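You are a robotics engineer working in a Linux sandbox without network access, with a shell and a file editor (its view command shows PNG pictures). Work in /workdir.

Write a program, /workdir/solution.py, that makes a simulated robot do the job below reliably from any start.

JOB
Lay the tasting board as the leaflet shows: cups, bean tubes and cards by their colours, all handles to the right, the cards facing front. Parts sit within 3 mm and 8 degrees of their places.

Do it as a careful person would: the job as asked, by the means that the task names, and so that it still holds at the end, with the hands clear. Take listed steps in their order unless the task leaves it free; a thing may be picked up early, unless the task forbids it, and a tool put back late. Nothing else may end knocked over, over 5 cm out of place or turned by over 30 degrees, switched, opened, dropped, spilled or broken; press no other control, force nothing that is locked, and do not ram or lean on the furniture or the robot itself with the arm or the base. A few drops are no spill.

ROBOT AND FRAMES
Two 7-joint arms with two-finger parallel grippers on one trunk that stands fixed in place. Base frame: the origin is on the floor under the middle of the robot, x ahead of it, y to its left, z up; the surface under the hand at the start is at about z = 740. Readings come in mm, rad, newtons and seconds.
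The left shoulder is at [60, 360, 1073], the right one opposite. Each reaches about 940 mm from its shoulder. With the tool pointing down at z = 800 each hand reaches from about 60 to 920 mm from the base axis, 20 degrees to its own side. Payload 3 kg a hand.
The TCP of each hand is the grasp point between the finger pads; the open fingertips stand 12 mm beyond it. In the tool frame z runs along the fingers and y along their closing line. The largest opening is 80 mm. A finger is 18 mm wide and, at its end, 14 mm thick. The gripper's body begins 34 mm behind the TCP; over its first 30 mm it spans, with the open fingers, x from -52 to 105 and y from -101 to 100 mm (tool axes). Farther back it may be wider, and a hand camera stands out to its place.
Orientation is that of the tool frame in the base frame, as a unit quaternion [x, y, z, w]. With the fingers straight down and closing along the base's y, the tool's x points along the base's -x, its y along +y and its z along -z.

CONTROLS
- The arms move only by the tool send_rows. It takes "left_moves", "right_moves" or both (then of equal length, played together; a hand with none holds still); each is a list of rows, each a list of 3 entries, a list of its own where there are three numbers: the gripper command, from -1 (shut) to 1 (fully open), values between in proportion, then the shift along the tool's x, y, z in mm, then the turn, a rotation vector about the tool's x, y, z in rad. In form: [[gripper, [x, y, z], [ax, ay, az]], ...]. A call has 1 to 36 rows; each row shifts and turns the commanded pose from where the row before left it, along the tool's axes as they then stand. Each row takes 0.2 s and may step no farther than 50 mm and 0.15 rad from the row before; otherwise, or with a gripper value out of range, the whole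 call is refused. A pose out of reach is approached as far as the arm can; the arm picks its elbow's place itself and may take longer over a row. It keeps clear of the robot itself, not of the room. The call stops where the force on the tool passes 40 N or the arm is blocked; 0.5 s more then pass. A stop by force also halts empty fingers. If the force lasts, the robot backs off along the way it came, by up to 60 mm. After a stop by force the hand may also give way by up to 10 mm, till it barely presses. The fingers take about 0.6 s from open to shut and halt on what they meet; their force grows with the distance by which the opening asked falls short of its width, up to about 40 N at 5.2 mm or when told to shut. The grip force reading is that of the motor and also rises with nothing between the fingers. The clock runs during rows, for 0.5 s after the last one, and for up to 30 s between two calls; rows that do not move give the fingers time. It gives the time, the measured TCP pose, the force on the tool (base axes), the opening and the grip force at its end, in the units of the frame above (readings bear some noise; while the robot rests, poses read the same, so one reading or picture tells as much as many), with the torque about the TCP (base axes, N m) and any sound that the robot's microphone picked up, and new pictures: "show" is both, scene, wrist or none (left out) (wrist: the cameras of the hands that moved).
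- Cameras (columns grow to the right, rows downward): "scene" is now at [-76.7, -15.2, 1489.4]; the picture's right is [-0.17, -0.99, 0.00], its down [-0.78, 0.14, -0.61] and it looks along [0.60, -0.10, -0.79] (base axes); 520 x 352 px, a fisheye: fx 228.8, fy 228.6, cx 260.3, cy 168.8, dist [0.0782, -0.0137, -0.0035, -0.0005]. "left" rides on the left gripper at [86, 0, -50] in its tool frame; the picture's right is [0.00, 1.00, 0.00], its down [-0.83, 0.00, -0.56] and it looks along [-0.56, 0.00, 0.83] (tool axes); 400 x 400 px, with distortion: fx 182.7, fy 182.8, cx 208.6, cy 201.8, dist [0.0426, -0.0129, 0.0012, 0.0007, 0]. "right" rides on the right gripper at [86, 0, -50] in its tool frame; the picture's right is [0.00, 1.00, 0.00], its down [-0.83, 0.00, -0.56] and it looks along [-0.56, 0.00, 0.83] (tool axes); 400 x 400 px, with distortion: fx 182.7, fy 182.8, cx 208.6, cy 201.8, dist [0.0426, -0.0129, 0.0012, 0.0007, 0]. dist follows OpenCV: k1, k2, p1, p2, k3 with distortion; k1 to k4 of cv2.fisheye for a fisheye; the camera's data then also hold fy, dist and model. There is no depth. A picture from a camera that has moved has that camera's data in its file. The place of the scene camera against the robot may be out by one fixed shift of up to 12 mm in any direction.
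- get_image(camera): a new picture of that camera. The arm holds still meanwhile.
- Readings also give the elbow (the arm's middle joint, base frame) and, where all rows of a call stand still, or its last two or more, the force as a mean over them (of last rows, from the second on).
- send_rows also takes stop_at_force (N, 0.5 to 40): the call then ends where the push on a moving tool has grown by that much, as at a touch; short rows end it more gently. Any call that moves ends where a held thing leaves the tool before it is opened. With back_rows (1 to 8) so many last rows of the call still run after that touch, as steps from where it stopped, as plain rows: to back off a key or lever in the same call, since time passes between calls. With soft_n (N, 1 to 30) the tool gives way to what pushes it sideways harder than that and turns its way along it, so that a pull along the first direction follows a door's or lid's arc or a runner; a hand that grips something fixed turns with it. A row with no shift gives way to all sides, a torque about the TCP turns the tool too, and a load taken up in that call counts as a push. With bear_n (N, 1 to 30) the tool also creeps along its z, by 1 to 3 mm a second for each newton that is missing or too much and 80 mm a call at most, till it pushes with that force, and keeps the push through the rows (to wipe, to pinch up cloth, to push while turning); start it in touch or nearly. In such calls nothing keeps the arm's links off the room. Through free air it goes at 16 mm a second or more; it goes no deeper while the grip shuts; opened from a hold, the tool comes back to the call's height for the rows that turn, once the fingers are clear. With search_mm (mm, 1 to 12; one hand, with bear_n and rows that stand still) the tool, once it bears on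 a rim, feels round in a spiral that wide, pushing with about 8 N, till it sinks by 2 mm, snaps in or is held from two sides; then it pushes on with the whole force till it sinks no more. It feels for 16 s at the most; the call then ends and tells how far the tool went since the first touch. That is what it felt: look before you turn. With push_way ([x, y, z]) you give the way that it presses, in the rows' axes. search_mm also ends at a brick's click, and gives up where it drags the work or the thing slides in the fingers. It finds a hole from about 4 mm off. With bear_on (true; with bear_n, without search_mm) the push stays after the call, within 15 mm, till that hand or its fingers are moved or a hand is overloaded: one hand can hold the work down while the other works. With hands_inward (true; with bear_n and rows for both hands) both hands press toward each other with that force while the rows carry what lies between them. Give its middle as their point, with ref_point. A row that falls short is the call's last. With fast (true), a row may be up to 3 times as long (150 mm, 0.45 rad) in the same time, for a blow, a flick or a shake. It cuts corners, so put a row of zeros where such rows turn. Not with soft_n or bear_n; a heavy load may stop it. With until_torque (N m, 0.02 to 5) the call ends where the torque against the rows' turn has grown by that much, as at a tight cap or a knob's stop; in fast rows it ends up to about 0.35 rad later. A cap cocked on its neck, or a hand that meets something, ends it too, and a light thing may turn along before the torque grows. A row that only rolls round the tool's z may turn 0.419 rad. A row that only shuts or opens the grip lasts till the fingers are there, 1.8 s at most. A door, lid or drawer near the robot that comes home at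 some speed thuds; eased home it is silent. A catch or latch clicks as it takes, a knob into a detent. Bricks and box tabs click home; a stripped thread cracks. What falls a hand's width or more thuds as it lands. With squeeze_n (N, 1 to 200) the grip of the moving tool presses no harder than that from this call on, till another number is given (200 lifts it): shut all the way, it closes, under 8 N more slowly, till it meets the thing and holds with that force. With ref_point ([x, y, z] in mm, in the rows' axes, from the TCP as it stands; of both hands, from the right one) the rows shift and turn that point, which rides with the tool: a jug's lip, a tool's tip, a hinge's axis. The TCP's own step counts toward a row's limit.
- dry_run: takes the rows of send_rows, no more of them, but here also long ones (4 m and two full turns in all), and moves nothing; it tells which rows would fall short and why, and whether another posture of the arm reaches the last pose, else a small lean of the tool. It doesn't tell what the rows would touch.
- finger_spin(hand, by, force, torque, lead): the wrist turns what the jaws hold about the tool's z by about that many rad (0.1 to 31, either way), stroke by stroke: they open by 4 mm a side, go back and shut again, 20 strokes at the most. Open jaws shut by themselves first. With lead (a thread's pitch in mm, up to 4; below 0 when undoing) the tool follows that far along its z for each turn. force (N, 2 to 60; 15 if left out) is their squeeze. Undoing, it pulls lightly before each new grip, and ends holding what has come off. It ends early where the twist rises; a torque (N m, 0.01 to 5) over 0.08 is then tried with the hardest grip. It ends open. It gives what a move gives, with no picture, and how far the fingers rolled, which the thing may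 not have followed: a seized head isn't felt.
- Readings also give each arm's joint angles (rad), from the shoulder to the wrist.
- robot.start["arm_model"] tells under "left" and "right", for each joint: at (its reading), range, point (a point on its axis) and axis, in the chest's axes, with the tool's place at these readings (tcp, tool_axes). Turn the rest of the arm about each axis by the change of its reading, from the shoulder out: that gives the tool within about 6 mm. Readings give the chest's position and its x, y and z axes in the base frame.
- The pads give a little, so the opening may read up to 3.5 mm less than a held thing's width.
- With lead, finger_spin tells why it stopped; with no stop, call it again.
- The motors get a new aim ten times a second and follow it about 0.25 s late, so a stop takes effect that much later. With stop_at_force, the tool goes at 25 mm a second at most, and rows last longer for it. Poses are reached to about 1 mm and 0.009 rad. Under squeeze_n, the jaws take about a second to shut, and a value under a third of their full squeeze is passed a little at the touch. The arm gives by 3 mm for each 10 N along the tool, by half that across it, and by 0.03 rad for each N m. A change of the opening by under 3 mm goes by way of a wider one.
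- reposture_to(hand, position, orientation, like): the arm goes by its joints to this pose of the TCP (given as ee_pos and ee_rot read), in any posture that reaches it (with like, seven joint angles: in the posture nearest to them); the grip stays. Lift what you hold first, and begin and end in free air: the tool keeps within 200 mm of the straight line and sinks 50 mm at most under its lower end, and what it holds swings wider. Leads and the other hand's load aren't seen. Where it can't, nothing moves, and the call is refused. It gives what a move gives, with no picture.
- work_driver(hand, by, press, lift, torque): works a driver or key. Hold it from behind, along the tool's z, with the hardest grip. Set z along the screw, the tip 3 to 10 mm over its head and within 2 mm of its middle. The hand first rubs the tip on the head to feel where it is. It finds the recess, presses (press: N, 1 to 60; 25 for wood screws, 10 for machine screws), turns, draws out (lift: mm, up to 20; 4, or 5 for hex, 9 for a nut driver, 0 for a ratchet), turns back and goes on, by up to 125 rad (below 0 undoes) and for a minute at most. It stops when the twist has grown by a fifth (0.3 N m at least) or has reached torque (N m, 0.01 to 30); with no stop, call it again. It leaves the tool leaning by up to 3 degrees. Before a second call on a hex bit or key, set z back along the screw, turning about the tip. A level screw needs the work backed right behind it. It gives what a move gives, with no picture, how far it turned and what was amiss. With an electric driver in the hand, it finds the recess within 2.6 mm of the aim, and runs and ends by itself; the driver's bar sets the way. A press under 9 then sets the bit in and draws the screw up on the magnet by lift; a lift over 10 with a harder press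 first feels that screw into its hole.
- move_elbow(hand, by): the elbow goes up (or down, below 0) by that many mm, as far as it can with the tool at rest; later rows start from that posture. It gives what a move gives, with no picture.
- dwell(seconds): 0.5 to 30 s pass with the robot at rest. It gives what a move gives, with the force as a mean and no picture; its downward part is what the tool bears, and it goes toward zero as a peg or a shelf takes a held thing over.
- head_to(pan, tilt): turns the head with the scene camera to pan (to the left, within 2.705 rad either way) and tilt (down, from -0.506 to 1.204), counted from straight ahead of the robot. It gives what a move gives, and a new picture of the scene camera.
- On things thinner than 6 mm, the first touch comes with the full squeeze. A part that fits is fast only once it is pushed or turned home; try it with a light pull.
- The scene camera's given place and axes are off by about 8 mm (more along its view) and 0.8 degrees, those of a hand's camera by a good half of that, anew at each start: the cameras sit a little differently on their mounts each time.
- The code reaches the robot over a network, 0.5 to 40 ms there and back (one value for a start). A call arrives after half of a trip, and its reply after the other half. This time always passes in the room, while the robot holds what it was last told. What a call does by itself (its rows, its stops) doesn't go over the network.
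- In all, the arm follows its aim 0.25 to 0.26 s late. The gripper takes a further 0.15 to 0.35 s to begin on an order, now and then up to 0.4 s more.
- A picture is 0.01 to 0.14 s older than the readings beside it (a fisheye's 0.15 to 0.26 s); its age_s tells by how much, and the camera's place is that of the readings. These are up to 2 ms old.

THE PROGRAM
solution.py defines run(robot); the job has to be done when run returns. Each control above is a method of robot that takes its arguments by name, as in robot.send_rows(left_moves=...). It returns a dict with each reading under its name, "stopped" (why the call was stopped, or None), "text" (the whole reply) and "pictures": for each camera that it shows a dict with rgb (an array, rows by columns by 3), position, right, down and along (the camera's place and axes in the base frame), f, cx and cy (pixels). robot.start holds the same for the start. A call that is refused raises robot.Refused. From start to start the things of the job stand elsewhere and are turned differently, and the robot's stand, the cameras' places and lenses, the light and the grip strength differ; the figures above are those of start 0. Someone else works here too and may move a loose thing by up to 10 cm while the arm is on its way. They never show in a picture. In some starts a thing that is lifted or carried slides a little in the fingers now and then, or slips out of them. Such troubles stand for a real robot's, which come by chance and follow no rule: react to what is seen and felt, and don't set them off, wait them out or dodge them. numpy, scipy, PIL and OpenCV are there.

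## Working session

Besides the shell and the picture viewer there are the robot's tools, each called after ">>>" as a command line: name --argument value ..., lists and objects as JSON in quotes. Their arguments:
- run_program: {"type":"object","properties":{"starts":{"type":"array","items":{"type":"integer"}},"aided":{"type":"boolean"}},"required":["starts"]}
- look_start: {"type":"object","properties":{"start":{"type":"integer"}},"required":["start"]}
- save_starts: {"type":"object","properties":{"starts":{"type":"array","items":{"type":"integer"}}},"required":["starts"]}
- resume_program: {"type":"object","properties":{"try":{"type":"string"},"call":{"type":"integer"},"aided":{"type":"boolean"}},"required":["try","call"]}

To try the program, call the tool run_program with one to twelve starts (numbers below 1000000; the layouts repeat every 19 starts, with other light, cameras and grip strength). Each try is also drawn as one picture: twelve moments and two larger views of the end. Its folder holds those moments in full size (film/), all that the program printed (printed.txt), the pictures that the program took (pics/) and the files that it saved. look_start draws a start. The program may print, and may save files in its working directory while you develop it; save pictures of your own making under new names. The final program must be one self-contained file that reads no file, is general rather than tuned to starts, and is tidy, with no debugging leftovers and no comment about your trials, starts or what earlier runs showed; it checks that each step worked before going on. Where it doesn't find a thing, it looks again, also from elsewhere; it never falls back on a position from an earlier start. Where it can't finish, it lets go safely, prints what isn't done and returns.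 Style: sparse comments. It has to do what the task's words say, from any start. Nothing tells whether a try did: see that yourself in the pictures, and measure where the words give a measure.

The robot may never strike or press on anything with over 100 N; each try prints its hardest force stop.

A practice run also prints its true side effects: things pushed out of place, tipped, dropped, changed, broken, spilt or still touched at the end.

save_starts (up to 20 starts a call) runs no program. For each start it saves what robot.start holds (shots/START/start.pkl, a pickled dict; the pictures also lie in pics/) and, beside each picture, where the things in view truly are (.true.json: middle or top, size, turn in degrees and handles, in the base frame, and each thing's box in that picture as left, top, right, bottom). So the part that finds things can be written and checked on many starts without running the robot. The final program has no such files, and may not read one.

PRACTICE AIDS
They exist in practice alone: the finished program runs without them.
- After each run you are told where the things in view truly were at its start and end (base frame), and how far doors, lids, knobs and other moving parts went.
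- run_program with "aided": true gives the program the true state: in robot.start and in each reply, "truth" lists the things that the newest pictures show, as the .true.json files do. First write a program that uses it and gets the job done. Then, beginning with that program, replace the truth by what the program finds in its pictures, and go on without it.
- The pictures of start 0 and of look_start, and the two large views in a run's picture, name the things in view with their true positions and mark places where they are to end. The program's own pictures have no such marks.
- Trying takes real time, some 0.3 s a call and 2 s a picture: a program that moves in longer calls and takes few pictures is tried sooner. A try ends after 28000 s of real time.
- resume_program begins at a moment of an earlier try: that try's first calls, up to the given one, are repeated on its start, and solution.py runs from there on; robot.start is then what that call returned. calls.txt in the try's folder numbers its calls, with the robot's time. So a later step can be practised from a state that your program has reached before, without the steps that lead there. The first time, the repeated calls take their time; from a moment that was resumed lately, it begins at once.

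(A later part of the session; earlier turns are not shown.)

```bash
cd /workdir && cat src/f_scene.py
```

```text
# ---------------------------------------------------------------- what is known of the table

def attitudes(kind, has_fallen):
    if kind == "spoon":
        return turn(z=np.arange(0, 360, 3)) @ (FALLEN[kind][0] if has_fallen else np.eye(4)) @ shift(32.5)
    step = 12 if has_fallen else {"card": 15, "cup": 60}.get(kind, 360)
    return np.concatenate([turn(z=np.arange(0, 360, step)) @ T for T in (FALLEN[kind] if has_fallen else [np.eye(4)])])


def spin_spread(kind, pose, degrees):
    return 0 if kind in SPINS_FREELY and lean(pose) < 5 else degrees


def look_alikes(kind, pose):
    """Poses that are easily mistaken for this one."""
    if kind == "spoon":
        aside, yaw = grid(spaced(-3, 3, 1), spaced(-15, 15, 1)).T
        return pose @ shift(-32, aside) @ turn(z=yaw) @ shift(32)
    if kind == "card":
        return pose @ middle(kind) @ np.array([turn(z=z) @ turn(y=y) for z, y in grid((0, 180), range(0, 360, 90))]) @ inv(middle(kind))
    pivot = shift(*(pose @ (shift(z=60) if kind == "tube" else middle(kind)))[:3, 3])
    turns = turn(z=np.array([0, 180]))
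    if kind == "tube" and lean(pose) > 30:
        rise, pitch = grid(spaced(-4, 8, 2), spaced(-24, 24, 2)).T
        turns = (turns[:, None] @ shift(z=rise) @ turn(*np.outer(np.cross(pose[:3, 2], (0, 0, 1)), pitch))).reshape(-1, 4, 4)
    return pivot @ turns @ inv(pivot) @ pose


def label_on_top(views, colour, pose):
    """1 where a card's front shows its label above a painted band, -1 where it is the other way round, 0 for its back."""
    facing = [view for view in views if unit(view.camera[:3, 3] - pose[:3, 3]) @ pose[:3, 1] < -0.25]
    points = apply(pose, grid((-20, -14, 14, 20), [-1], (19, 44)))
    return overlay(facing, lambda view: view.paint(colour), points)[0] @ np.tile((0.25, -0.25), 4) if facing else 0.0


def hollowness(views, pose):
    """Above zero where a spoon's hollow side is up: its rim is bright, and its gleam seems to float above the bowl."""
    above, below = (max(agreement(views, apply(pose, BOWL + (0, 0, z))) for z in levels) for levels in ((6, 8, 10), (2, 0, -2)))
    rings = apply(pose, RIM_RINGS[:, None] + grid(spaced(-2, 2, 1), spaced(-1, 1, 1), [0])[:, None])
    inner, rim, outer = np.mean([np.log(sample(view.rgb, view.project(rings)).mean(-1) + 8) for view in views], 0)
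    return above - below + np.median(rim - (inner + outer) / 2, 1).max() - 0.02


def telltale(kind, pose, views):
    """A factor on the match, for what a true part shows and its look-alikes lack."""
    if kind == "spoon":
        hollow = -hollowness(views, pose @ TURNED_OVER) if is_face_down(kind, pose) else hollowness(views, pose)
        # One spoon's bowl and the next one's handle look like a spoon, but for the neck.
        left, neck, right = np.stack([np.log(sample(view.rgb, view.project(apply(pose, NECK))) + 8) for view in views], 1)
        contrast = np.median(np.minimum(norm(neck - left), norm(neck - right)).mean(0))
        return np.clip(0.9 + 5 * hollow, 0.3, 1.25) * min(contrast / 0.15, 1)
    if kind == "dish":
        facing = [view for view in views if unit(view.camera[:3, 3] - pose[:3, 3]) @ pose[:3, 2] > 0.5]
        return 0.25 + overlay(facing, lambda view: view.paint("brown"), apply(pose, ring(9, 36, 8)))[0].mean() if facing else 0.6
    return 1.0


class Scene:
    def __init__(self):
        self.board = None
        self.parts = [Part(kind, colour) for kind in COLOURED for colour in COLUMNS]
        self.parts += [Part("dish")] + [Part(kind) for kind in ("glass", "spoon") for _ in COLUMNS]
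        self.fixtures = np.zeros((0, 3))                    # points on the leaflet and the cloth
        self.holders = []                                   # points on the empty holders of the tray
        self.missed = []                                    # sightings that could not be taken hold of
        self.ends = np.array([-np.inf, np.inf])             # of the table, along y; a wall may stand there
        self.inside = np.zeros(FLOOR_PLAN.shape[:2])        # distance from the table's edge
        self.bare = np.zeros(FLOOR_PLAN.shape[:2], bool)
        self.open = np.zeros(FLOOR_PLAN.shape[:2], bool)    # where a part can be

    @property
    def table(self):
        return TABLE_ABOUT if self.board is None else self.board[2, 3] - BOARD_THICK

    def over_board(self, points, margin=0.0):
        local = (points - self.board[:3, 3]) @ self.board[:3, :3]
        return (np.abs(local[..., :2]) < BOARD_HALF + margin).all(-1)

    def seat(self, kind, column):
        x, y, z = SEATS[kind]
        return self.board @ shift(COLUMNS[column] + x, y, z)

    def known(self, without=None):
        return [part for part in self.parts if part.pose is not None and part is not without]

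    def obstacles(self, without=None):
        lost = [part.last_seen for part in self.parts if part.pose is None and part.last_seen is not None]
        return np.concatenate([self.fixtures] + self.holders + lost + [part.points() for part in self.known(without)])

    def vacate(self, kind, pose):
        rest = REST_THICK if kind == "spoon" else MAT_THICK
        if kind in HOLDERS and lean(pose) < 15 and not self.over_board(pose[:3, 3]) and abs(pose[2, 3] - self.table - rest) < 3:
            self.holders.append(apply(pose, HOLDERS[kind]))

    def is_phantom(self, kind, pose):
        return sum(other.kind == kind and gap(other.pose, pose) < 12 for other in self.missed) > 2

    def floats(self, part):
        return lowest(part.kind, part.pose) > self.supports(part.kind, part.pose).max() + 20

    def doubt(self, part):
        self.missed.append(Part(part.kind, pose=part.pose))

    def move_board(self, pose):
        for part in self.known():
            if self.over_board(part.centre()):
                part.pose = pose @ inv(self.board) @ part.pose
        self.board = pose

    def map_table(self, views, leaflet):
        plane = FLOOR_PLAN + (0, 0, self.table)
        bright, warmth = overlay(views, View.brightest, plane)[0] > 0.6, overlay(views, View.warmth, plane)[0]
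        wide = ndimage.binary_opening(bright, disc(7)) | self.over_board(plane, 60)
        self.bare = ndimage.binary_opening(bright & (warmth > np.median(warmth[wide]) - 0.16), disc(2))
        top = np.zeros(self.bare.shape, np.uint8)
        cv2.fillConvexPoly(top, cv2.convexHull(cv2.findNonZero(wide.astype(np.uint8))), 1)
        self.inside = CELL * ndimage.distance_transform_edt(top)
        self.ends = plane[cells(self.board[:3, 3])[0], top[cells(self.board[:3, 3])[0]] > 0, 1][[0, -1]]

        # The cloth is the room that looks green from every side, above a wide green patch.
        def green(view):
            return cv2.dilate(view.paint("green"), disc(2))

        cloth = ndimage.binary_opening(overlay(views, green, plane)[0] > 0.7, disc(12))
        room = (plane[::2, ::2][cloth[::2, ::2]][:, None] + np.outer(spaced(8, 112, 13), [0, 0, 1])).reshape(-1, 3)
        self.fixtures = np.r_[room[overlay(views, green, room)[0] > 0.85], apply(leaflet, LEAFLET_SURFACE)]
        x, y, _ = np.moveaxis(apply(inv(leaflet), plane), -1, 0)
        self.open = (self.inside > 10) & ~ndimage.binary_erosion(cloth, disc(4)) & ~((np.abs(x) < 205) & (y > 0))
        self.open &= ((plane[..., 1:2] - self.ends) * (1, -1)).min(-1) > 70

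    def hidden(self, kind, pose):
        """How much of the part's foot may be out of sight in a holder or a seat."""
        if kind == "spoon" or not stands(kind, pose):
            return -9.0
        if self.over_board(pose[:3, 3]):
            return self.board[2, 3] - lowest(kind, pose) - 3
        return 14.0 if kind in ("card", "tube") else -9.0

    def supports(self, kind, pose):
        """The heights of the surfaces on which the part may rest there."""
        off_seat = min(norm((pose - self.seat(kind, column))[:2, 3]) for column in COLUMNS)
        if off_seat < 6 if kind == "spoon" else off_seat < 4 and stands(kind, pose):
            return self.board[2, 3] + np.array([SEATS[kind][2]])
        if self.over_board((pose @ middle(kind))[:3, 3]):
            return self.board[2, 3] + np.array([0, SEATS[kind][2]])
        return self.table + np.array([0, MAT_THICK, REST_THICK][:2 + (kind == "spoon")])

    def rests(self, kind, pose):
        """The poses near this one in which the part rests on a surface, each with how far it had to be raised."""
        flat = levelled(kind, pose)
        rises = self.supports(kind, flat) - lowest(kind, flat)
        return [(shift(z=rise) @ flat, abs(rise)) for rise in rises if abs(rise) < max(10, np.abs(rises).min() + 1)]

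    def measure(self, part, pose, views):
        """The pose near a rough one that several views agree on, and its match."""
        kind, hidden = part.kind, self.hidden(part.kind, pose)
        views = best_views(views, (pose @ middle(kind))[:3, 3], 6)
        if len(views) < 3:
            return pose, 0.0
        spin = spin_spread(kind, levelled(kind, pose), 6)
        is_steady = kind == "spoon" or stands(kind, levelled(kind, pose))
        play = 3 * (kind == "card" and is_steady)
        pose, match = fit(part, pose, views, (3, 3, 2, play, 0, spin), hidden=hidden, levels=(2, 1, 1, 1, 0), count=100)
        if match < 0.6 * FAINT_MATCH:
            return pose, match
        variants = look_alikes(kind, pose)
        values = score(edges_of(kind, pose), part.paint, variants, views, 0 if kind == "spoon" else 1)
        if kind == "card":
            values += [0.4 * label_on_top(views, part.colour, T) ** 3 + 0.02 * (T * pose)[:3, :3].sum() for T in variants]
        pose = variants[values.argmax()]
        if kind == "cup":
            variants = pose @ turn(z=np.arange(0, 360, 4))
            pose = variants[score(FINE[kind][FINE[kind][:, 12] == HANDLE], part.paint, variants, views, 1).argmax()]

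        def rated(start, spread, pivot=None, **options):
            found, value = fit(part, start, views, spread, pivot, hidden, **options)
            return found, value * telltale(kind, found, views)

        sides = (pose, pose @ TURNED_OVER)[:1 + (kind == "spoon")]
        rest, match = best_of(rated(T, (1.2 + rise / 3,) * 2 + (0, play, 0, spin / 2), levels=(2, 1, 1, 0, 0, 0), count=100)
                              for side in sides for T, rise in self.rests(kind, side))
        tilt = 16 if kind == "card" and not is_steady else 8
        spread = (3, 3, 3, 0 if kind == "spoon" else tilt, tilt, 0 if kind in SPINS_FREELY else 4)
        propped, better = best_of(rated(side, spread, side @ middle(kind), levels=(2, 2, 1, 1, 1, 0, 0, 0)) for side in sides)
        margin = 0.25 if (is_steady or kind == "card") and is_face_down(kind, propped) == is_face_down(kind, rest) else 0.1
        if better > match + margin and lowest(kind, propped) > self.supports(kind, propped).min() - 2:
            return propped, better
        return rest, match

    def spots(self, part, views, region, turned):
        """Points on the ground where the pictures hint at such a part."""
        region = region & self.open
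        for other in self.known():
            if other.kind in PROFILE:
                region = region & (norm(FLOOR_PLAN[..., :2] - other.centre()[:2]) > radius(other.kind, 30) + 4)
        flat, on_board = FLOOR_PLAN + (0, 0, self.table), self.over_board(FLOOR_PLAN)
        covered = region & ~on_board & ndimage.binary_dilation(~self.bare, disc(3))
        rests = (MAT_THICK, REST_THICK) if part.kind == "spoon" else (MAT_THICK,)
        is_upright = lean(turned[0]) < 30
        spots = [flat[region & ~on_board], flat[region & on_board] + (0, 0, BOARD_THICK)]
        spots = np.concatenate(spots + [flat[covered] + (0, 0, rest) for rest in rests])
        if part.kind == "spoon":
            hint, count = overlay(views, View.glints, spots + (0, 0, 4))
            return (spots[np.argsort(-hint * (count > 1))[:320], None] + grid([-1, 1], [-1, 1], [0])).reshape(-1, 3)
        if part.colour or (part.kind == "dish" and is_upright):
            hint, count = overlay(views, lambda view: view.near_paint(part.colour or "brown"),
                                  spots + (turned[0] @ middle(part.kind))[:3, 3] * (0, 0, 1))
        else:
            hint, count = overlay(views, lambda view: np.ones_like(view.free), spots)
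        seats = np.array([self.seat(kind, column)[:3, 3] for kind in ORDER[:5] for column in COLUMNS])
        return np.r_[spots[(hint > 0.5) & (count > 2)], seats[region[cells(seats)] & is_upright]]

    def search(self, part, views, region, wanted):
        """Poses where such a part seems to be, with their matches, best first."""
        found = []
        for has_fallen in (False, True)[:1 + len(FALLEN[part.kind])]:
            turned = attitudes(part.kind, has_fallen)
            edges = edges_of(part.kind, turned[0], COARSE)
            edges = edges[edges[:, 2] > (14 if part.kind in ("card", "tube") and not has_fallen else -9)]
            rough = sweep(edges, part.paint, turned, self.spots(part, views, region, turned), views, 4 + 4 * wanted)
            rough += [seat for seat in (self.seat(part.kind, column) for column in COLUMNS)
                      if not has_fallen and region[cells(seat[:3, 3])] and part.last_seen is not None]
            results, found = found + [self.measure(part, pose, views) for pose in rough], []
            for pose, match in sorted(results, key=lambda result: -result[1]):
                rivals = self.known() + [Part(part.kind, pose=other) for other, _ in found]
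                is_taken = any(collide(Part(part.kind, pose=pose), other) for other in rivals)
                if match > FAINT_MATCH and not is_taken and not self.is_phantom(part.kind, pose):
                    found.append((pose, match))
            if sum(match > CLEAR_MATCH for _, match in found) >= wanted:
                break
        return found


def depth_inside(part, points):
    x, y, z = apply(inv(part.pose), points).T
    if part.kind in PROFILE:
        return np.minimum(radius(part.kind, z) - np.hypot(x, y), np.minimum(z, HEIGHT[part.kind] - z)).max()
    return 8 - cKDTree(part.points()).query(points)[0].min() if part.kind == "spoon" else 0.0


def collide(a, b):
    """Whether two parts would fill the same room."""
    if norm(a.centre() - b.centre()) > 100:
        return False
    return norm(a.centre() - b.centre()) < 15 or max(depth_inside(a, b.points()), depth_inside(b, a.points())) > 5
```

```bash
cd /workdir && cat src/g_plan.py
```

```text
# ---------------------------------------------------------------- grasps and routes

SLIDE = 24.0    # how far a load may sink in the fingers without touching anything

# To be turned face up, a spoon is stood on its tip and its top is drawn back and down; both in its final frame.
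ON_TIP = shift(-56) @ turn(y=-93) @ shift(46.4, 0, -6)
SWIVEL = np.array([(74 * np.sin(a) + 27 * a, 0, 74 * np.cos(a) - 74) for a in np.radians(spaced(0, 42, 3.5))])

PRESS_POINTS = {"spoon": ((2, 0, 2.7), (28, 0, 2.7)), "card": ((0, 0, 31), (0, 0, 15), (0, 0, 47))}


@dataclass
class Grasp:
    tool: np.ndarray        # in the part's frame
    contact: np.ndarray     # the point of the part between the pads
    beyond: float           # how far the fingertips reach past it
    width: float
    cost: float


def grasps(kind):
    found = []

    def add(contact, yaw, pitch, beyond, width, cost, side=np.eye(4)):
        tool = side @ tool_pose(contact, yaw, pitch) @ shift(z=beyond - 12)
        contact = apply(side, np.array([contact]))[0]
        fingers = clearance(tool, CUP_HANDLE, width + 6)[1] if kind == "cup" else np.inf
        room = min(clearance(tool, SURFACE[kind], width)[0] - 2, fingers)
        if room > 1:
            found.append(Grasp(tool, contact, beyond, width, cost + max(5 / room - 1, 0)))

    if kind == "card":
        for roll, yaw, side in itertools.product(range(0, 360, 90), (90, 270), (-1, 1)):
            rolled, width = middle(kind) @ turn(y=roll) @ inv(middle(kind)), 62.0 if roll % 180 else 60.0
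            for pitch in (0, 15, 30, 35, 40, 45, 50, 55, 60)[side > 0:]:
                add((0, 0, 56), yaw, side * pitch, 9, width, bool(roll) + (side * pitch < -35), rolled)
            for z, pitch, beyond in ((37, 90, 1), (30, 90, 1), (34, 60, 4), (34, 75, 4)):
                add((0, 0, z), yaw, side * pitch, beyond, width, 1.0 + (roll == 0) / 2 + (pitch < 90), rolled)
        for yaw, pitch in itertools.product((0, 180), (-30, -15, 0, 15, 30)):
            add((0, 0, 52), yaw, pitch, 9, 2.0, 3.0)
    elif kind == "spoon":
        for yaw, side in itertools.product((0, 180), (np.eye(4), TURNED_OVER)):
            for x in (-8, 4, 16, 26, 32, 37):
                add((x, 0, 2.2), yaw, 0, 3.3, 7.0, (x / 50) ** 2 + yaw / 600, side)
            add((-32.5, 0, 4.5), yaw, 0, 2.5 if side[2, 2] > 0 else 5.6, 18.0, 2.5, side)
            add((30, 0, 2.2), yaw, 0, 0.8, 7.0, 7.0, side)
        add((21, 0, 6.3), 180, 25, 3.3, 7.0, 1.0, TURNED_OVER)
    else:
        below = {"tube": (22, 13, 40, 62), "glass": (16, 10, 30), "dish": (13, 8), "cup": (11, 6, 22, 32)}[kind]
        for (rank, under), pitch, side, beyond, yaw in itertools.product(
                enumerate(below), (0, 15, 30, 40, 50, 60, 75, 88), (-1, 1), (9, 4), range(0, 360, 15)):
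            if pitch or side > 0:
                z = HEIGHT[kind] - under
                add((0, 0, z), yaw, side * pitch, beyond, 2 * radius(kind, z), 0.3 * rank + 0.8 * (beyond < 9))
    return found


def awkwardness(tools):
    """A cost for fingers that do not point down or do not close on the level."""
    tilt, slope = 180 - lean(tools), np.degrees(np.arcsin(np.abs(tools[..., 2, 1]).clip(0, 1)))
    return np.where((tilt > 63) | (slope > 17), np.inf, (tilt / 45) ** 2 + (slope / 12) ** 2)


def spun(kind, poses):
    return (poses[:, None] @ turn(z=np.arange(0, 360, 15 if kind in SPINS_FREELY else 360))).reshape(-1, 4, 4)


@dataclass
class Plan:
    arm: Arm
    grasp: Grasp
    goal: np.ndarray        # the part's pose when it is let go
    rest: np.ndarray        # and when it has settled
    take_opening: float
    put_opening: float
    cost: float


class Planner:
    def __init__(self, scene, arms):
        self.scene, self.arms = scene, arms
        self.grasps = {kind: grasps(kind) for kind in ORDER}
        self.shunned = {arm: [] for arm in arms}    # tool poses that did not work
        self.blocked = []                           # and those where the fingers met something

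    def headroom(self, points):
        scene = self.scene
        ground = np.where(scene.over_board(points, 1.5), BOARD_THICK, MAT_THICK * ~scene.bare[cells(points)])
        return points[:, 2] - scene.table - ground

    def crowding(self, part, pose, grasp, others):
        """A cost for the lack of room round a hand that comes straight down, and the gap for each finger."""
        tool = pose @ grasp.tool
        body, fingers = np.min([clearance(shift(z=up) @ tool, others, grasp.width) for up in (0, 25)], 0)
        skin = apply(tool, HAND_SKIN)
        body = min(body, self.headroom(skin).min(), ((skin[:, 1:2] - self.scene.ends) * (1, -1)).min() - 25)
        tips = apply(tool, finger_skin(grasp.width + 8))
        low = tips[:, 2] - lowest(part.kind, pose)
        low = np.where(self.scene.over_board(tips, 1.5) | self.scene.over_board(pose[:3, 3], 40), self.headroom(tips), low).min()
        is_flat = part.kind == "spoon" or grasp.beyond < 2
        if body < 2 or fingers < 3.5 or low < (-1.5 if is_flat else 0.8):
            return np.inf, 0
        return max(14 / body - 1, 0) + max(10 / fingers - 1, 0) + (0 if is_flat else max(3 / low - 1, 0)), np.clip(fingers - 2.5, 2.5, 8)

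    def effort(self, arm, tools):
        cost = awkwardness(tools) + np.maximum(arm.strain(tools), arm.strain(shift(z=70) @ tools))
        for bad in self.shunned[arm]:
            cost += 6 * ((gap(tools, bad) < 9) & ((tools[..., :3, :3] * bad[:3, :3]).sum((-1, -2)) > 2.85))
        for bad in self.blocked:
            cost += 6 * ((gap(tools @ shift(z=8), bad @ shift(z=8)) < 12) & (np.abs(tools[..., :3, 1] @ bad[:3, 1]) > 0.9))
        return cost + np.maximum(-arm.side * tools[..., 1, 3], 0) / 300

    def direct(self, part, goals, tolls):
        """The cheapest way for one arm to carry the part to one of the goals, each with its toll, or None."""
        options = [g for g in self.grasps[part.kind] if np.isfinite(awkwardness(part.pose @ g.tool))]
        if not options or not len(goals):
            return None
        tools = np.array([g.tool for g in options])
        take, costs = part.pose @ tools, []
        for arm in self.arms:
            taking, twist = self.effort(arm, take) + np.abs(heading(take @ DOWN)) / 900, arm.twist(take)
            costs.append([taking + self.effort(arm, goal @ tools) + np.abs(twist - arm.twist(goal @ tools)) / 400 for goal in goals])
        costs = np.array(costs) + [g.cost for g in options] + (tolls + gap(goals, part.pose) / 300)[:, None]
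        others = self.scene.obstacles(without=part)
        rooms, best = {}, None

        def room(pose, grasp):
            key = (pose @ grasp.tool).round(2).tobytes()
            if key not in rooms:
                rooms[key] = self.crowding(part, pose, grasp, others[norm(others - pose[:3, 3]) < 330])
            return rooms[key]

        for a, j, i in zip(*np.unravel_index(np.argsort(costs, None)[:np.isfinite(costs).sum()], costs.shape)):
            grasp, bound = options[i], np.inf if best is None else best.cost
            if costs[a, j, i] > bound - 0.1:
                break
            first, wide = room(part.pose, grasp)
            if costs[a, j, i] + first < bound:
                second, narrow = room(goals[j], grasp)
                if costs[a, j, i] + first + second < bound:
                    best = Plan(self.arms[a], grasp, goals[j], goals[j], min(grasp.width + 2 * wide, FULL_OPENING),
                                grasp.width + 2 * min(narrow, 4), costs[a, j, i] + first + second)
        return best

    def free_spots(self, part):
        """Upright poses on the bare table, at spots well apart and near the part."""
        scene = self.scene
        room = CELL * ndimage.distance_transform_edt(scene.bare & ~scene.over_board(FLOOR_PLAN))
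        spots = FLOOR_PLAN[(room > 44) & (scene.inside > 52) & scene.open] + (0, 0, scene.table)
        spots = spots[cKDTree(scene.obstacles(without=part)[:, :2]).query(spots[:, :2])[0] > 55]
        chosen = []
        while len(spots) and len(chosen) < 10:
            chosen.append(spots[(norm(spots - part.centre()) + norm(spots - scene.board[:3, 3])).argmin()])
            spots = spots[norm(spots - chosen[-1]) > 70]
        return (shift(*np.reshape(chosen, (-1, 3)).T)[:, None] @ turn(z=np.arange(0, 360, 30))).reshape(-1, 4, 4)

    def halts(self, part, seat):
        """Poses where the part can wait for a better grasp, upright and then lying, and how it is let go to get there."""
        kind, others, release = part.kind, self.scene.obstacles(without=part), np.eye(4)
        if kind == "card":
            upright = (seat @ turn(z=180))[None]
            sides = [self.scene.board @ turn(z=90 * k) @ shift(along, BOARD_HALF[1 - k % 2] - 8)
                     for k in range(4) for along in spaced(-1, 1, 0.25 + 0.25 * (k % 2)) * (BOARD_HALF[k % 2] - 40)]
            face_up = part.pose[2, 1] < 0.5
            lying = np.array(sides) @ (FALLEN[kind][0] if face_up else turn(z=180) @ FALLEN[kind][1])
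            lying = lying[cKDTree(others).query(apply(lying, SURFACE[kind]))[0].min(1) > 8]
            return [(upright, release)] + [(lying, shift(y=-fall if face_up else fall)) for fall in (0, 7, 14) if lean(part.pose) > 45]
        upright = self.free_spots(part)
        lying = upright @ shift(*-part.centre()[:2], -part.points()[:, 2].min()) @ part.pose
        if is_face_down(kind, part.pose):
            release = ON_TIP
            ends = upright @ shift(*SWIVEL[-1]) @ ON_TIP @ self.grasps[kind][-1].tool
            upright = upright[[min(*clearance(T, others, 20), self.headroom(apply(T, HAND_SKIN)).min()) > 8 for T in ends]]
        return [(upright, release)] + [(lying, np.eye(4))] * bool(lean(part.pose) > 45)

    def onward(self, kind, halts, goals):
        """For each halt, the least effort of going on from there to a goal."""
        tools = np.array([g.tool for g in self.grasps[kind]])
        least = np.full(len(halts), np.inf)
        for arm in self.arms:
            put = np.min([self.effort(arm, goal @ tools) for goal in goals], 0)
            usable = np.isfinite(put)
            least = np.minimum(least, [(self.effort(arm, halt @ tools[usable]) + put[usable]).min(initial=np.inf) for halt in halts])
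        return least

    def plan(self, part, seat, with_halts):
        """The next carry that takes the part to its seat or to a halt on the way, or None."""
        goals, tolls = spun(part.kind, seat[None]), 0.0
        if part.kind == "spoon":
            roll, drop = grid((0, -2, 3, 6), (0, 2, 4)).T
            goals, tolls = shift(z=2.5 + 0.3 * np.abs(roll) + drop) @ seat @ turn(x=roll), drop / 1.6
        best = self.direct(part, goals, tolls)
        if best is not None:
            best.rest = seat if part.kind == "spoon" else best.goal
        if not with_halts or best is not None and best.cost < 9:
            return best
        start = part.pose
        for halts, release in self.halts(part, seat):
            ahead = self.onward(part.kind, halts, goals)
            for _ in range(8):
                first = self.direct(part, halts @ release, ahead)
                if first is None:
                    break
                part.pose = first.rest = first.goal @ inv(release)
                second = self.direct(part, goals, tolls)
                part.pose = start
                if second is not None:
                    return first if best is None or first.cost + second.cost < best.cost else best
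                ahead[(gap(halts, first.rest) < 50) & ((halts[:, :3, :3] * first.rest[:3, :3]).sum((1, 2)) > 2.4)] = np.inf
            if best is not None:
                break
            goals, tolls = np.r_[goals, halts @ release], 0.0
        return best

    def aside(self, part):
        """A carry that takes the part out of the way as it stands or lies, or None."""
        if part.kind == "card" and lean(part.pose) < 45:
            return None
        halts, _ = self.halts(part, part.pose)[-1]
        return self.direct(part, halts[gap(halts, part.pose) > 120], 0.0)

    def handy(self, part, pose):
        """The grasps that an arm could make in that pose if the other parts were not there."""
        options = self.grasps[part.kind]
        efforts = np.min([self.effort(arm, pose @ np.array([g.tool for g in options])) for arm in self.arms], 0)
        return [grasp for grasp, effort in zip(options, efforts)
                if effort < 6 and np.isfinite(self.crowding(part, pose, grasp, self.scene.fixtures)[0])]

    def blockers(self, part):
        """The fewest parts that have to make way for a grasp of this one."""
        near = [other for other in self.scene.known(part) if gap(other.pose, part.pose) < 220]
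        groups = [[other for other in near if np.isinf(self.crowding(part, part.pose, grasp, other.points())[0])]
                  for grasp in self.handy(part, part.pose)]
        return min(groups, key=lambda group: sum({"card": 99, "tube": 2}.get(other.kind, 1) for other in group), default=[])

    def press(self, part, goal):
        """The arm and tool pose with which shut fingertips can draw a flat part to the goal, or None."""
        others, options = self.scene.obstacles(without=part), []
        for (rank, point), yaw, arm in itertools.product(enumerate(PRESS_POINTS[part.kind]), (90, 270, 0, 180), self.arms):
            top = apply(part.pose, np.array([point]))[0] + (0, 0, 13.3)
            tool = tool_pose(top, np.degrees(np.arctan2(part.pose[1, 0], part.pose[0, 0])) + yaw)
            way = np.array([blend(part.pose, goal, share) @ inv(part.pose) @ tool for share in (0, 0.5, 1)])
            if min(min(clearance(T, others, 0)) for T in way) > 2 and self.headroom(apply(way, finger_skin(4)).reshape(-1, 3)).min() > -1:
                options.append((self.effort(arm, way).max() + rank + (yaw % 180 == 0), arm, tool))
        cost, *best = min(options, key=lambda option: option[0], default=[np.inf])
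        return best if np.isfinite(cost) else None

    def open_ground(self, part):
        """The nearest pose to which a flat part can be drawn and where it can be gripped, or None."""
        if part.kind not in PRESS_POINTS or np.ptp(part.points()[:, 2]) > 30:
            return None
        others = self.scene.obstacles(without=part)
        tree = cKDTree(others)
        for way in np.concatenate([ring(distance, 0, 16) for distance in (20, 40, 65, 100)]):
            path = apply(shift(*np.outer(spaced(0, 1, 0.1), way).T), part.points())
            snags = (self.headroom(path.reshape(-1, 3)).reshape(path.shape[:2]) < -2).sum(1) + (tree.query(path)[0] < 4).sum(1)
            goal = shift(*way) @ part.pose
            if (snags.max() <= snags[0] and self.scene.inside[cells(path[-1])].min() > 12 and self.press(part, goal)
                    and any(self.crowding(part, goal, grasp, others)[0] < 1 for grasp in self.handy(part, goal))):
                return goal
        return None

    def route(self, arm, goal):
        """Legs, each a list of rows, that take the hand over everything to the goal or to a safe height above it.

        A load is kept low and away from the table's edge, in case it slips.
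        """
        scene, loaded = self.scene, arm.load is not None
        low = loaded and len(scene.known()) == len(scene.parts)
        heights = np.full(FLOOR_PLAN.shape[:2], scene.table + (BOARD_THICK if low else 100), np.float32)
        points = scene.obstacles(without=arm.load)
        np.maximum.at(heights, cells(points), points[:, 2])
        heights = cv2.dilate(heights, disc(3 if loaded else 5)) + (SLIDE if loaded else 12)
        body = np.r_[HAND_SKIN, finger_skin(arm.width() if loaded else FULL_OPENING)]
        if loaded:
            body = np.r_[body, apply(arm.held, SURFACE[arm.load.kind])]

        start, end = arm.unwound(arm.aim, goal)
        s = np.linspace(0, 1, int(max(norm((end - start)[:2]) / 10, norm((end - start)[3:]) / 5, 12)))
        line = start + np.outer(s, end - start)
        body = apply(wound(line), body)
        bends = np.sin(np.pi * np.outer(s, (1, 2, 3)))

        def bent(x):
            aside = bends @ x.reshape(-1, 3, 2)
            lift = np.array([(heights[cells(body[..., :2] + one[:, None])] - body[..., 2]).max(-1).clip(0) for one in aside])
            z = line[:, 2] + ndimage.maximum_filter1d(lift, 3, mode="nearest")
            z = np.minimum(np.maximum.accumulate(z, 1), np.maximum.accumulate(z[:, ::-1], 1)[:, ::-1])
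            return np.dstack([line[:, :2] + aside, z, np.broadcast_to(line[:, 3:], z.shape + (3,))])

        def value(x, _):
            paths = bent(x)
            toll = 1 + np.minimum(arm.strain(wound(paths)), 30) + (paths[..., 2] - line[:, 2]) / (12 if loaded else 80)
            if loaded:
                toll += np.maximum(1 - scene.inside[cells(paths)] / 110, 0) * 8
            return -(toll[:, 1:] * (norm(np.diff(paths[..., :2], axis=1)) + 2)).sum(1) / 300

        size = min(norm((end - start)[:2]) / 4 + 15, 70)
        path = bent(maximise(value, size * np.repeat((1, 0.6, 0.4), 2), range(5 if loaded else 2), 80))[0]
        step = 20 if loaded else 44
        rise = paced(np.array([start, path[0]]), step) if path[0, 2] > start[2] + 0.5 else []
        first, *others = (paced(leg, step) for leg in arm.legs(path))
        return [rise + first] + others
```

```bash
cd /workdir && cat src/h_job.py
```

```text
# ---------------------------------------------------------------- the job

# Viewpoints for the left hand, mirrored for the right one: ahead of and beside the board's middle, height, yaw, pitch.
CALIBRATION_VIEWS = ((-20, 0, 260, 0, -25), (-20, 0, 240, 60, -15), (-20, 0, 240, -120, -15), (-20, 0, 220, -30, 12),
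                     (-20, 60, 200, 0, -25))
SURVEY_VIEWS = ((-140, 70, -22), (-140, 220, -22), (0, 280, -22), (150, 250, -22), (160, 390, -22), (270, 330, -6),
                (280, 420, -6), (270, 510, -6), (150, 530, -22), (0, 540, -22), (0, 410, -22), (-140, 370, -22),
                (-140, 510, -22))   # ahead, beside and pitch
SEARCHES = ((50, 25), (-35, -25))   # offset and yaw of further surveys
BOARD_VIEWS = np.array([[-170, 70, 0], [-170, -80, 0], [-20, -80, 0], [-20, 70, 0], [150, 70, 0], [150, -80, 0]])
# The distance and angle within which a part counts as seated.
SEATED = {kind: (2.4, 6.0) for kind in ORDER} | {"card": (2.6, 7.7), "spoon": (1.9, 4.0)}
UPRIGHT = (2.6, 3.5)
PROBES = [(0, 0), (0, 0), (0, 1), (0, -1), (1.2, 0), (-1.2, 0), (1.2, 1.5), (-1.2, -1.5), (1.2, -1.5), (-1.2, 1.5),
          (0, 2.5), (0, -2.5), (2.8, 0), (-2.8, 0)]


@dataclass
class Place:
    kind: str
    column: str
    tries: int = 0
    searches: int = 0

    def takes(self, part):
        return part.kind == self.kind and part.colour in (None, self.column)

    def has_hope(self):
        return self.tries < 18 and self.searches <= len(SEARCHES)

    def rank(self):
        """Within a step of the leaflet, a place that gives trouble waits for the others."""
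        return ORDER.index(self.kind), self.tries // 4


class Job:
    def __init__(self, robot):
        self.places = [Place(kind, column) for kind in ORDER for column in (["blue"] if kind == "dish" else COLUMNS)]
        self.arms = [Arm(robot, name) for name in SIDE]
        self.scene = Scene()
        self.planner = Planner(self.scene, self.arms)

    # ------------------------------------------------------------ moving and looking

    def make_room(self, arm):
        for other in self.arms:
            if other is not arm and gap(other.aim, other.home) > 30:
                self.travel(other, other.home)

    def travel(self, arm, goal):
        if goal is not arm.home:
            self.make_room(arm)
        if arm.load is None:
            arm.unwind_wrist()
        for leg in self.planner.route(arm, goal):
            arm.raise_elbow()
            arm.run(leg)

    def pictures(self, arm, viewpoints):
        views = []
        for viewpoint in viewpoints:
            viewpoint[1, 3] = np.clip(viewpoint[1, 3], *(self.scene.ends + (170, -170)))
            try:
                self.travel(arm, viewpoint)
            except Trouble as why:
                print(why)
            views.append(arm.look())
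        return views

    def look_round(self, centre, height, spread):
        arm = min(self.arms, key=lambda a: norm(a.shoulder[:2] - centre[:2]))
        targets = np.r_[ring(spread, 0, 4), [[0, 0, 0]]] + (centre[0] + 10, centre[1], self.scene.table)
        return self.pictures(arm, [arm.viewpoint(target, height, 0, -24) for target in targets])

    def look_over_table(self, offset=0.0, yaw=0.0):
        x, y = self.scene.board[:2, 3]
        return [view for arm in self.arms for view in self.pictures(arm, [
            arm.viewpoint((x + ahead + offset, y + (aside + offset) * arm.side, self.scene.table), 245, yaw * arm.side, pitch)
            for ahead, aside, pitch in SURVEY_VIEWS])]

    def spot_board(self):
        for x, y in ((560, 30), (560, -250), (560, 300), (400, 0), (720, 0)):
            arm = self.arms[y < 0]
            views = self.pictures(arm, [arm.viewpoint((x, y, self.scene.table), 420, 0, -14)])
            board, contrast = guess_board(views, self.scene.table + BOARD_THICK)
            if contrast > 0.095:
                yield board

    def find_board(self):
        """Locates the board and, with it as the gauge, the hands' cameras; returns the pictures of it."""
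        for rough in self.spot_board():
            views = [view for arm in self.arms for view in self.pictures(arm, [
                arm.viewpoint(rough[:3, 3] + (ahead, aside * arm.side, 0), height, yaw * arm.side, pitch)
                for ahead, aside, height, yaw, pitch in CALIBRATION_VIEWS])]
            rough = guess_board(views, rough[2, 3])[0]
            for half_turn in (180, 0):
                for arm in self.arms:
                    arm.mount = np.eye(4)
                board, share = fit_board(views, rough @ turn(z=half_turn), self.arms)
                if share > 0.75:
                    self.scene.board = board
                    for view in views:
                        if view.arm.white is None:
                            view.arm.white = colour_cast([v for v in views if v.arm is view.arm], board)
                        view.mask_fingers()
                    return views
        raise Trouble("the board was not found")

    def inspect(self):
        """Measures the board and what is on it anew."""
        scene = self.scene
        for rough in itertools.chain([scene.board], self.spot_board()):
            targets = apply(rough, BOARD_VIEWS) + (20, 0, 0)
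            views = [view for arm in self.arms for view in self.pictures(arm, [
                arm.viewpoint(target, 230, 0, -24) for target in targets if (target[1] > 0) == (arm.side > 0)])]
            guess = guess_board(views, rough[2, 3])[0]
            board, share = best_of(fit_board(views, T) for T in (rough, guess, guess @ turn(z=180)))
            if share > 0.55 or share > 0.35 and gap(board, guess) < 8:
                scene.move_board(board)
                return self.take_stock(views, scene.over_board(FLOOR_PLAN, 60))
        raise Trouble("the board was lost from sight")

    def survey(self):
        scene = self.scene
        views = self.find_board()
        behind = shift(scene.board[0, 3] + 170, scene.board[1, 3], scene.table + 7) @ turn(z=-90)
        leaflet, value = find_leaflet(views, behind)
        if value < 0.3:
            views += self.look_round(behind[:3, 3], 420, 120)
            leaflet, value = find_leaflet(views, behind)
        if value < 0.3:
            raise Trouble("the leaflet, which stands in the hands' way, was not found")
        scene.fixtures = apply(leaflet, LEAFLET_SURFACE)
        views += self.look_over_table()
        scene.map_table(views, leaflet)
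        self.take_stock(views, scene.open)

    def take_stock(self, views, region):
        """Measures the parts that are known in the region, and searches it for those that are missing.

        A doubtful find counts only if the whole table shows nothing better.
        """
        scene = self.scene
        for part in scene.known():
            if scene.is_phantom(part.kind, part.pose) or scene.floats(part):
                part.last_seen, part.pose = part.points(), None
            elif region[cells(part.centre())] and len(best_views(views, part.centre(), 3)) == 3:
                pose, match = scene.measure(part, part.pose, views)
                needed = np.interp(deviation(part.kind, pose, part.pose)[0], (3, 3.1, 12), (FAINT_MATCH, FAIR_MATCH, CLEAR_MATCH))
                part.last_seen, part.pose = part.points(), pose if match > needed else None
        missing = [part for part in scene.parts if part.pose is None]
        for _, group in itertools.groupby(missing, str):
            group, doubtful = list(group), []
            for pose, match in scene.search(group[0], views, region, len(group))[:len(group) + 3]:
                if group and match < CLEAR_MATCH:
                    closer = self.look_round((pose @ middle(group[0].kind))[:3, 3], 190, 55)
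                    pose, match = scene.measure(group[0], pose, closer)
                if group and match >= CLEAR_MATCH:
                    group.pop().pose = pose
                elif match > FAIR_MATCH and region is scene.open:
                    doubtful.append((match, pose))
            for part, (_, pose) in zip(group, sorted(doubtful, key=lambda result: -result[0])):
                part.pose = pose

    def review(self, centre):
        self.take_stock(self.look_round(centre, 250, 85), norm(FLOOR_PLAN[..., :2] - centre[:2]) < 190)

    def sight(self, arm, part, needed, tolerance):
        """Checks in a new picture that the part is where it is thought to be, and trims its pose."""
        view, spread = arm.look(), (3, 3, 0, 0, 0, spin_spread(part.kind, part.pose, 2))
        if is_edge_on(part, part.pose, view):
            return
        seen, match = fit(part, part.pose, [view], spread, hidden=self.scene.hidden(part.kind, part.pose), prior=0.02)
        distance, angle = deviation(part.kind, seen, part.pose)
        if match < needed or match > FAIR_MATCH and (distance > tolerance or angle > 2.5 * tolerance):
            raise Trouble(f"the {part} may not be where it should be")
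        part.pose = blend(part.pose, seen, np.clip((match - 0.5) / 1.1, 0, 0.8))

    # ------------------------------------------------------------ carrying one part

    def check_grip(self, arm, grasp):
        if not max(grasp.width - 9, 0.4 * grasp.width) < arm.width() < grasp.width + 5:
            arm.load.pose, arm.load = arm.pose() @ arm.held, None
            raise EmptyHand(f"the {arm.name} hand holds nothing")

    def take(self, part, plan):
        arm, grasp, trust = plan.arm, plan.grasp, part.trust
        self.travel(arm, shift(z=70) @ part.pose @ grasp.tool)
        arm.raise_elbow()
        self.sight(arm, part, FAIR_MATCH / trust, 3 * trust)
        tool = part.pose @ grasp.tool
        arm.opening = plan.take_opening
        arm.move(shift(z=max(part.points()[:, 2].max() - tool[2, 3] + 24, 25)) @ tool, step=25)
        arm.settle(tool)
        if not arm.feel_down(tool[2, 3] - (1.8 if is_face_down(part.kind, part.pose) or grasp.beyond == 1 else 0.6)):
            arm.settle(tool, 1.0)
        if arm.pose()[2, 3] - tool[2, 3] > max(grasp.beyond - 2, 3):
            self.planner.blocked.append(tool)
            raise Trouble(f"something is in the way at the {part}")
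        self.sight(arm, part, 0.7 * FAINT_MATCH / trust ** 2, 3.5 * trust)
        arm.set_fingers(0)
        held = inv(arm.pose()) @ part.pose
        arm.load, arm.held, arm.gravity = part, shift(y=-apply(held, grasp.contact[None])[0, 1]) @ held, -tool[2, :3]
        try:
            self.check_grip(arm, grasp)
        except EmptyHand:
            self.planner.shunned[arm].append(tool)
            self.scene.doubt(part)
            raise
        self.scene.vacate(part.kind, part.pose)
        arm.move(shift(z=22) @ arm.aim, step=8)

    def follow_seat(self, view, goal):
        """The goal on the board as this picture shows it."""
        board, share = fit_board([view], self.scene.board, reaches=(3, 2))
        seen = board @ inv(self.scene.board) @ goal
        if share < 0.2 or gap(seen, goal) > 3:
            raise SeatMissed(f"the board may not be where the {view.arm.name} hand expects it")
        return blend(goal, seen, 0.7) if share > 0.45 else goal

    def put(self, plan, goal):
        """Takes the load to the goal and lowers it there, trying again nearby while it catches on a rim."""
        arm, part, scene = plan.arm, plan.arm.load, self.scene
        is_seat = scene.over_board(goal[:3, 3]) and lean(goal) < 30
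        depth = max(scene.hidden(part.kind, goal) + 3, 0)
        self.travel(arm, goal @ inv(arm.held))
        for count, probe in enumerate(PROBES):
            self.check_grip(arm, plan.grasp)
            if count % 4 < 2:
                view = arm.look()
                arm.held = fit_load(part, arm.held, view, unit(np.linspace(arm.gravity, -view.tool[2, :3], 3)))
                if is_seat and not count:
                    goal = self.follow_seat(view, goal)
            tool = shift(*turn(z=heading(goal))[:2, :2] @ probe) @ goal @ inv(arm.held)
            arm.move(shift(z=max(arm.aim[2, 3] - tool[2, 3], depth + 8)) @ tool, step=8)
            why = arm.feel_down(tool[2, 3] + depth + 3.5, force=8, step=5)
            if not why:
                arm.settle(tool, 0.4)
                why = arm.feel_down(tool[2, 3] - 3, force=5, step=2)
            self.check_grip(arm, plan.grasp)
            if arm.pose()[2, 3] - tool[2, 3] < max(depth - 8, 4 if depth > 5 else 9):
                if part.kind == "spoon":
                    arm.follow([shift(z=0.8) @ arm.aim])
                    arm.settle(tool, 0.3)
                return goal
            arm.move(shift(z=12) @ arm.aim, step=8)
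            if why == OUT_OF_REACH:
                raise Trouble(f"the {arm.name} arm does not reach down with the {part}")
        raise SeatMissed(f"the {part} does not go down")

    def let_go(self, arm, opening):
        arm.load = None
        arm.set_fingers(opening)
        arm.move(shift(z=25) @ arm.aim, step=8)
        arm.move(shift(z=45) @ arm.aim, step=25)
        arm.set_fingers(FULL_OPENING)

    def carry(self, part, plan):
        arm, origin = plan.arm, part.pose
        try:
            self.take(part, plan)
            goal = self.put(plan, plan.goal)
            part.pose, part.trust = goal @ inv(plan.goal) @ plan.rest, 1.0
            if lean(inv(goal) @ part.pose) > 45:
                return self.topple(part, plan)
            self.let_go(arm, plan.put_opening)
            self.sight(arm, part, FAIR_MATCH, SEATED[part.kind][0])
        except Trouble:
            self.back_off(plan, origin)
            self.review(part.centre())
            part.trust = 1.6 * part.trust if part.pose is not None and gap(part.pose, origin) < 2.5 else 1.0
            raise

    def topple(self, part, plan):
        """Lets a spoon that stands on its tip swivel in a light grip until it falls face up."""
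        arm = plan.arm
        try:
            arm.follow(list(part.pose @ shift(*SWIVEL.T) @ inv(part.pose) @ arm.aim), squeeze_n=8)
            self.let_go(arm, plan.put_opening)
        finally:
            arm.follow([arm.aim], squeeze_n=200)
        self.review(part.centre())

    def slide(self, part, goal):
        """Draws a flat part that cannot be gripped along under the shut fingertips."""
        arm, tool = self.planner.press(part, goal)
        self.travel(arm, shift(z=70) @ tool)
        arm.set_fingers(0)
        try:
            arm.move(shift(z=14) @ tool, step=20)
            arm.settle(tool)
            arm.feel_down(tool[2, 3] - 4, step=2)
            if abs(arm.pose()[2, 3] - tool[2, 3]) < 5:
                end = goal @ inv(part.pose) @ arm.pose()
                end[2, 3] = arm.aim[2, 3]
                arm.follow(paced(arm.unwound(arm.aim, end), max(gap(goal, part.pose) / 15, 1)), bear_n=4)
                arm.settle(end, 0.4, bear_n=4)
                part.pose = goal
            else:
                self.planner.blocked.append(tool)
        finally:
            self.let_go(arm, 0)
        self.review(part.centre())

    def back_off(self, plan, origin):
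        """Frees the hand after a failed step; a part that it still holds goes back where it came from."""
        arm, part = plan.arm, plan.arm.load
        try:
            if part is not None:
                self.check_grip(arm, plan.grasp)
                self.planner.shunned[arm].append(plan.goal @ plan.grasp.tool)
                self.put(plan, origin)
        except Trouble as why:
            print(why)
            if arm.load is not None:
                arm.feel_down(arm.pose()[2, 3] + self.scene.table - lowest(part.kind, arm.pose() @ arm.held) - 5)
        if arm.load is not None:
            part.pose = arm.pose() @ arm.held
        if arm.opening < FULL_OPENING:
            self.let_go(arm, max(arm.opening, plan.put_opening))

    # ------------------------------------------------------------ laying the board

    def is_seated(self, part, column, limits=None):
        return all(np.less(deviation(part.kind, part.pose, self.scene.seat(part.kind, column)), limits or SEATED[part.kind]))

    def candidates(self, place):
        """The parts that may go to this place, nearest first; one that is already near it is the only one."""
        seat = self.scene.seat(place.kind, place.column)
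        free = [part for part in self.scene.known() if place.takes(part) and not any(
            other is not place and other.takes(part) and self.is_seated(part, other.column, (15, 180)) for other in self.places)]
        free.sort(key=lambda part: gap(part.pose, seat))
        return free[:1] if free and gap(free[0].pose, seat) < 60 else free

    def feasible(self, part, propose):
        """The first proposed plan that the arm can follow, or None."""
        for _ in range(8):
            plan = propose(part)
            if plan is None:
                break
            take, put = part.pose @ plan.grasp.tool, plan.goal @ plan.grasp.tool
            way = shift(z=70) @ take, take, shift(z=40) @ take, shift(z=40) @ put, put, shift(z=70) @ put
            self.make_room(plan.arm)
            if plan.arm.can_reach(*way):
                return plan
            self.planner.shunned[plan.arm].append(put if plan.arm.can_reach(*way[:3]) else take)
        return None

    def choose(self, parts, seat):
        """The first of the parts that can go straight to the seat, else the first that can get there at all."""
        for with_halts, part in itertools.product((False, True)[len(parts) == 1:], parts):
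            plan = self.feasible(part, partial(self.planner.plan, seat=seat, with_halts=with_halts))
            if plan is not None and (with_halts or plan.cost < 9):
                return part, plan
        return parts[0], None

    def dig_out(self, part):
        """Sets aside the parts that keep the hand from this one, and then the part itself."""
        self.scene.holders.clear()
        for _ in range(5):
            other = (self.planner.blockers(part) + [part])[0]
            plan = self.feasible(other, self.planner.aside)
            if plan is None:
                self.scene.doubt(part)
                self.review(part.centre())
                raise Trouble(f"no way was found to move the {other}")
            try:
                self.carry(other, plan)
            except Trouble as why:
                print(why)
            if part.pose is None or other is part and gap(part.pose, plan.goal) < 60:
                return

    def advance(self, place):
        """Takes one step towards filling the place."""
        scene, seat = self.scene, self.scene.seat(place.kind, place.column)
        parts = self.candidates(place)
        if not parts:
            place.searches += 1
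            if place.searches <= len(SEARCHES):
                self.take_stock(self.look_over_table(*SEARCHES[place.searches - 1]), scene.open)
            return
        part = parts[0]
        for other in scene.known(without=part):
            if collide(Part(part.kind, pose=seat), other):
                return self.dig_out(other)
        is_in_groove = part.kind == "spoon" and self.is_seated(part, place.column, (7, 9)) and part.points()[:, 2].max() < seat[2, 3] + 7.5
        if is_in_groove and self.planner.press(part, seat):
            return self.slide(part, seat)
        part, plan = self.choose(parts, seat)
        if plan is None:
            place.tries += 3
            goal = self.planner.open_ground(part)
            return self.dig_out(part) if goal is None else self.slide(part, goal)
        self.carry(part, plan)
        if part.kind == "card" and place.tries > 1:
            self.review(part.centre())      # one that fell on its face may now be upside down

    def unfinished(self, limits=None):
        return [place for place in self.places if not any(
            place.takes(part) and self.is_seated(part, place.column, limits) for part in self.scene.known())]

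    def next_place(self):
        """A card that leans in its slot is barely in place, so it is set again before the next step begins."""
        places = self.unfinished()
        if not any(place.tries for place in self.places if place.kind != "card"):
            places += [place for place in self.unfinished(UPRIGHT) if 0 < place.tries < 4]
        return min(filter(Place.has_hope, places), key=Place.rank, default=None)

    def work(self):
        for arm in self.arms:
            self.travel(arm, arm.home)
        self.survey()
        for _ in range(3):
            for place in self.places:
                place.tries = place.searches = 0
            self.scene.missed.clear()
            while place := self.next_place():
                place.tries += 1
                try:
                    self.advance(place)
                except Trouble as why:
                    print(why)
                    if isinstance(why, SeatMissed):
                        self.inspect()
            self.inspect()
            if not self.unfinished():
                break

    def finish(self):
        for arm in self.arms:
            try:
                self.travel(arm, arm.home)
            except Trouble as why:
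                print(why)
        left = [f"{place.kind} of the {place.column} column" for place in self.unfinished((3, 8))]
        print("Not done: " + ", ".join(left) if left else "The board is laid.")


def run(robot):
    job = Job(robot)
    try:
        job.work()
    except (Trouble, robot.Refused) as why:
        print("Gave up:", why)
    job.finish()
```

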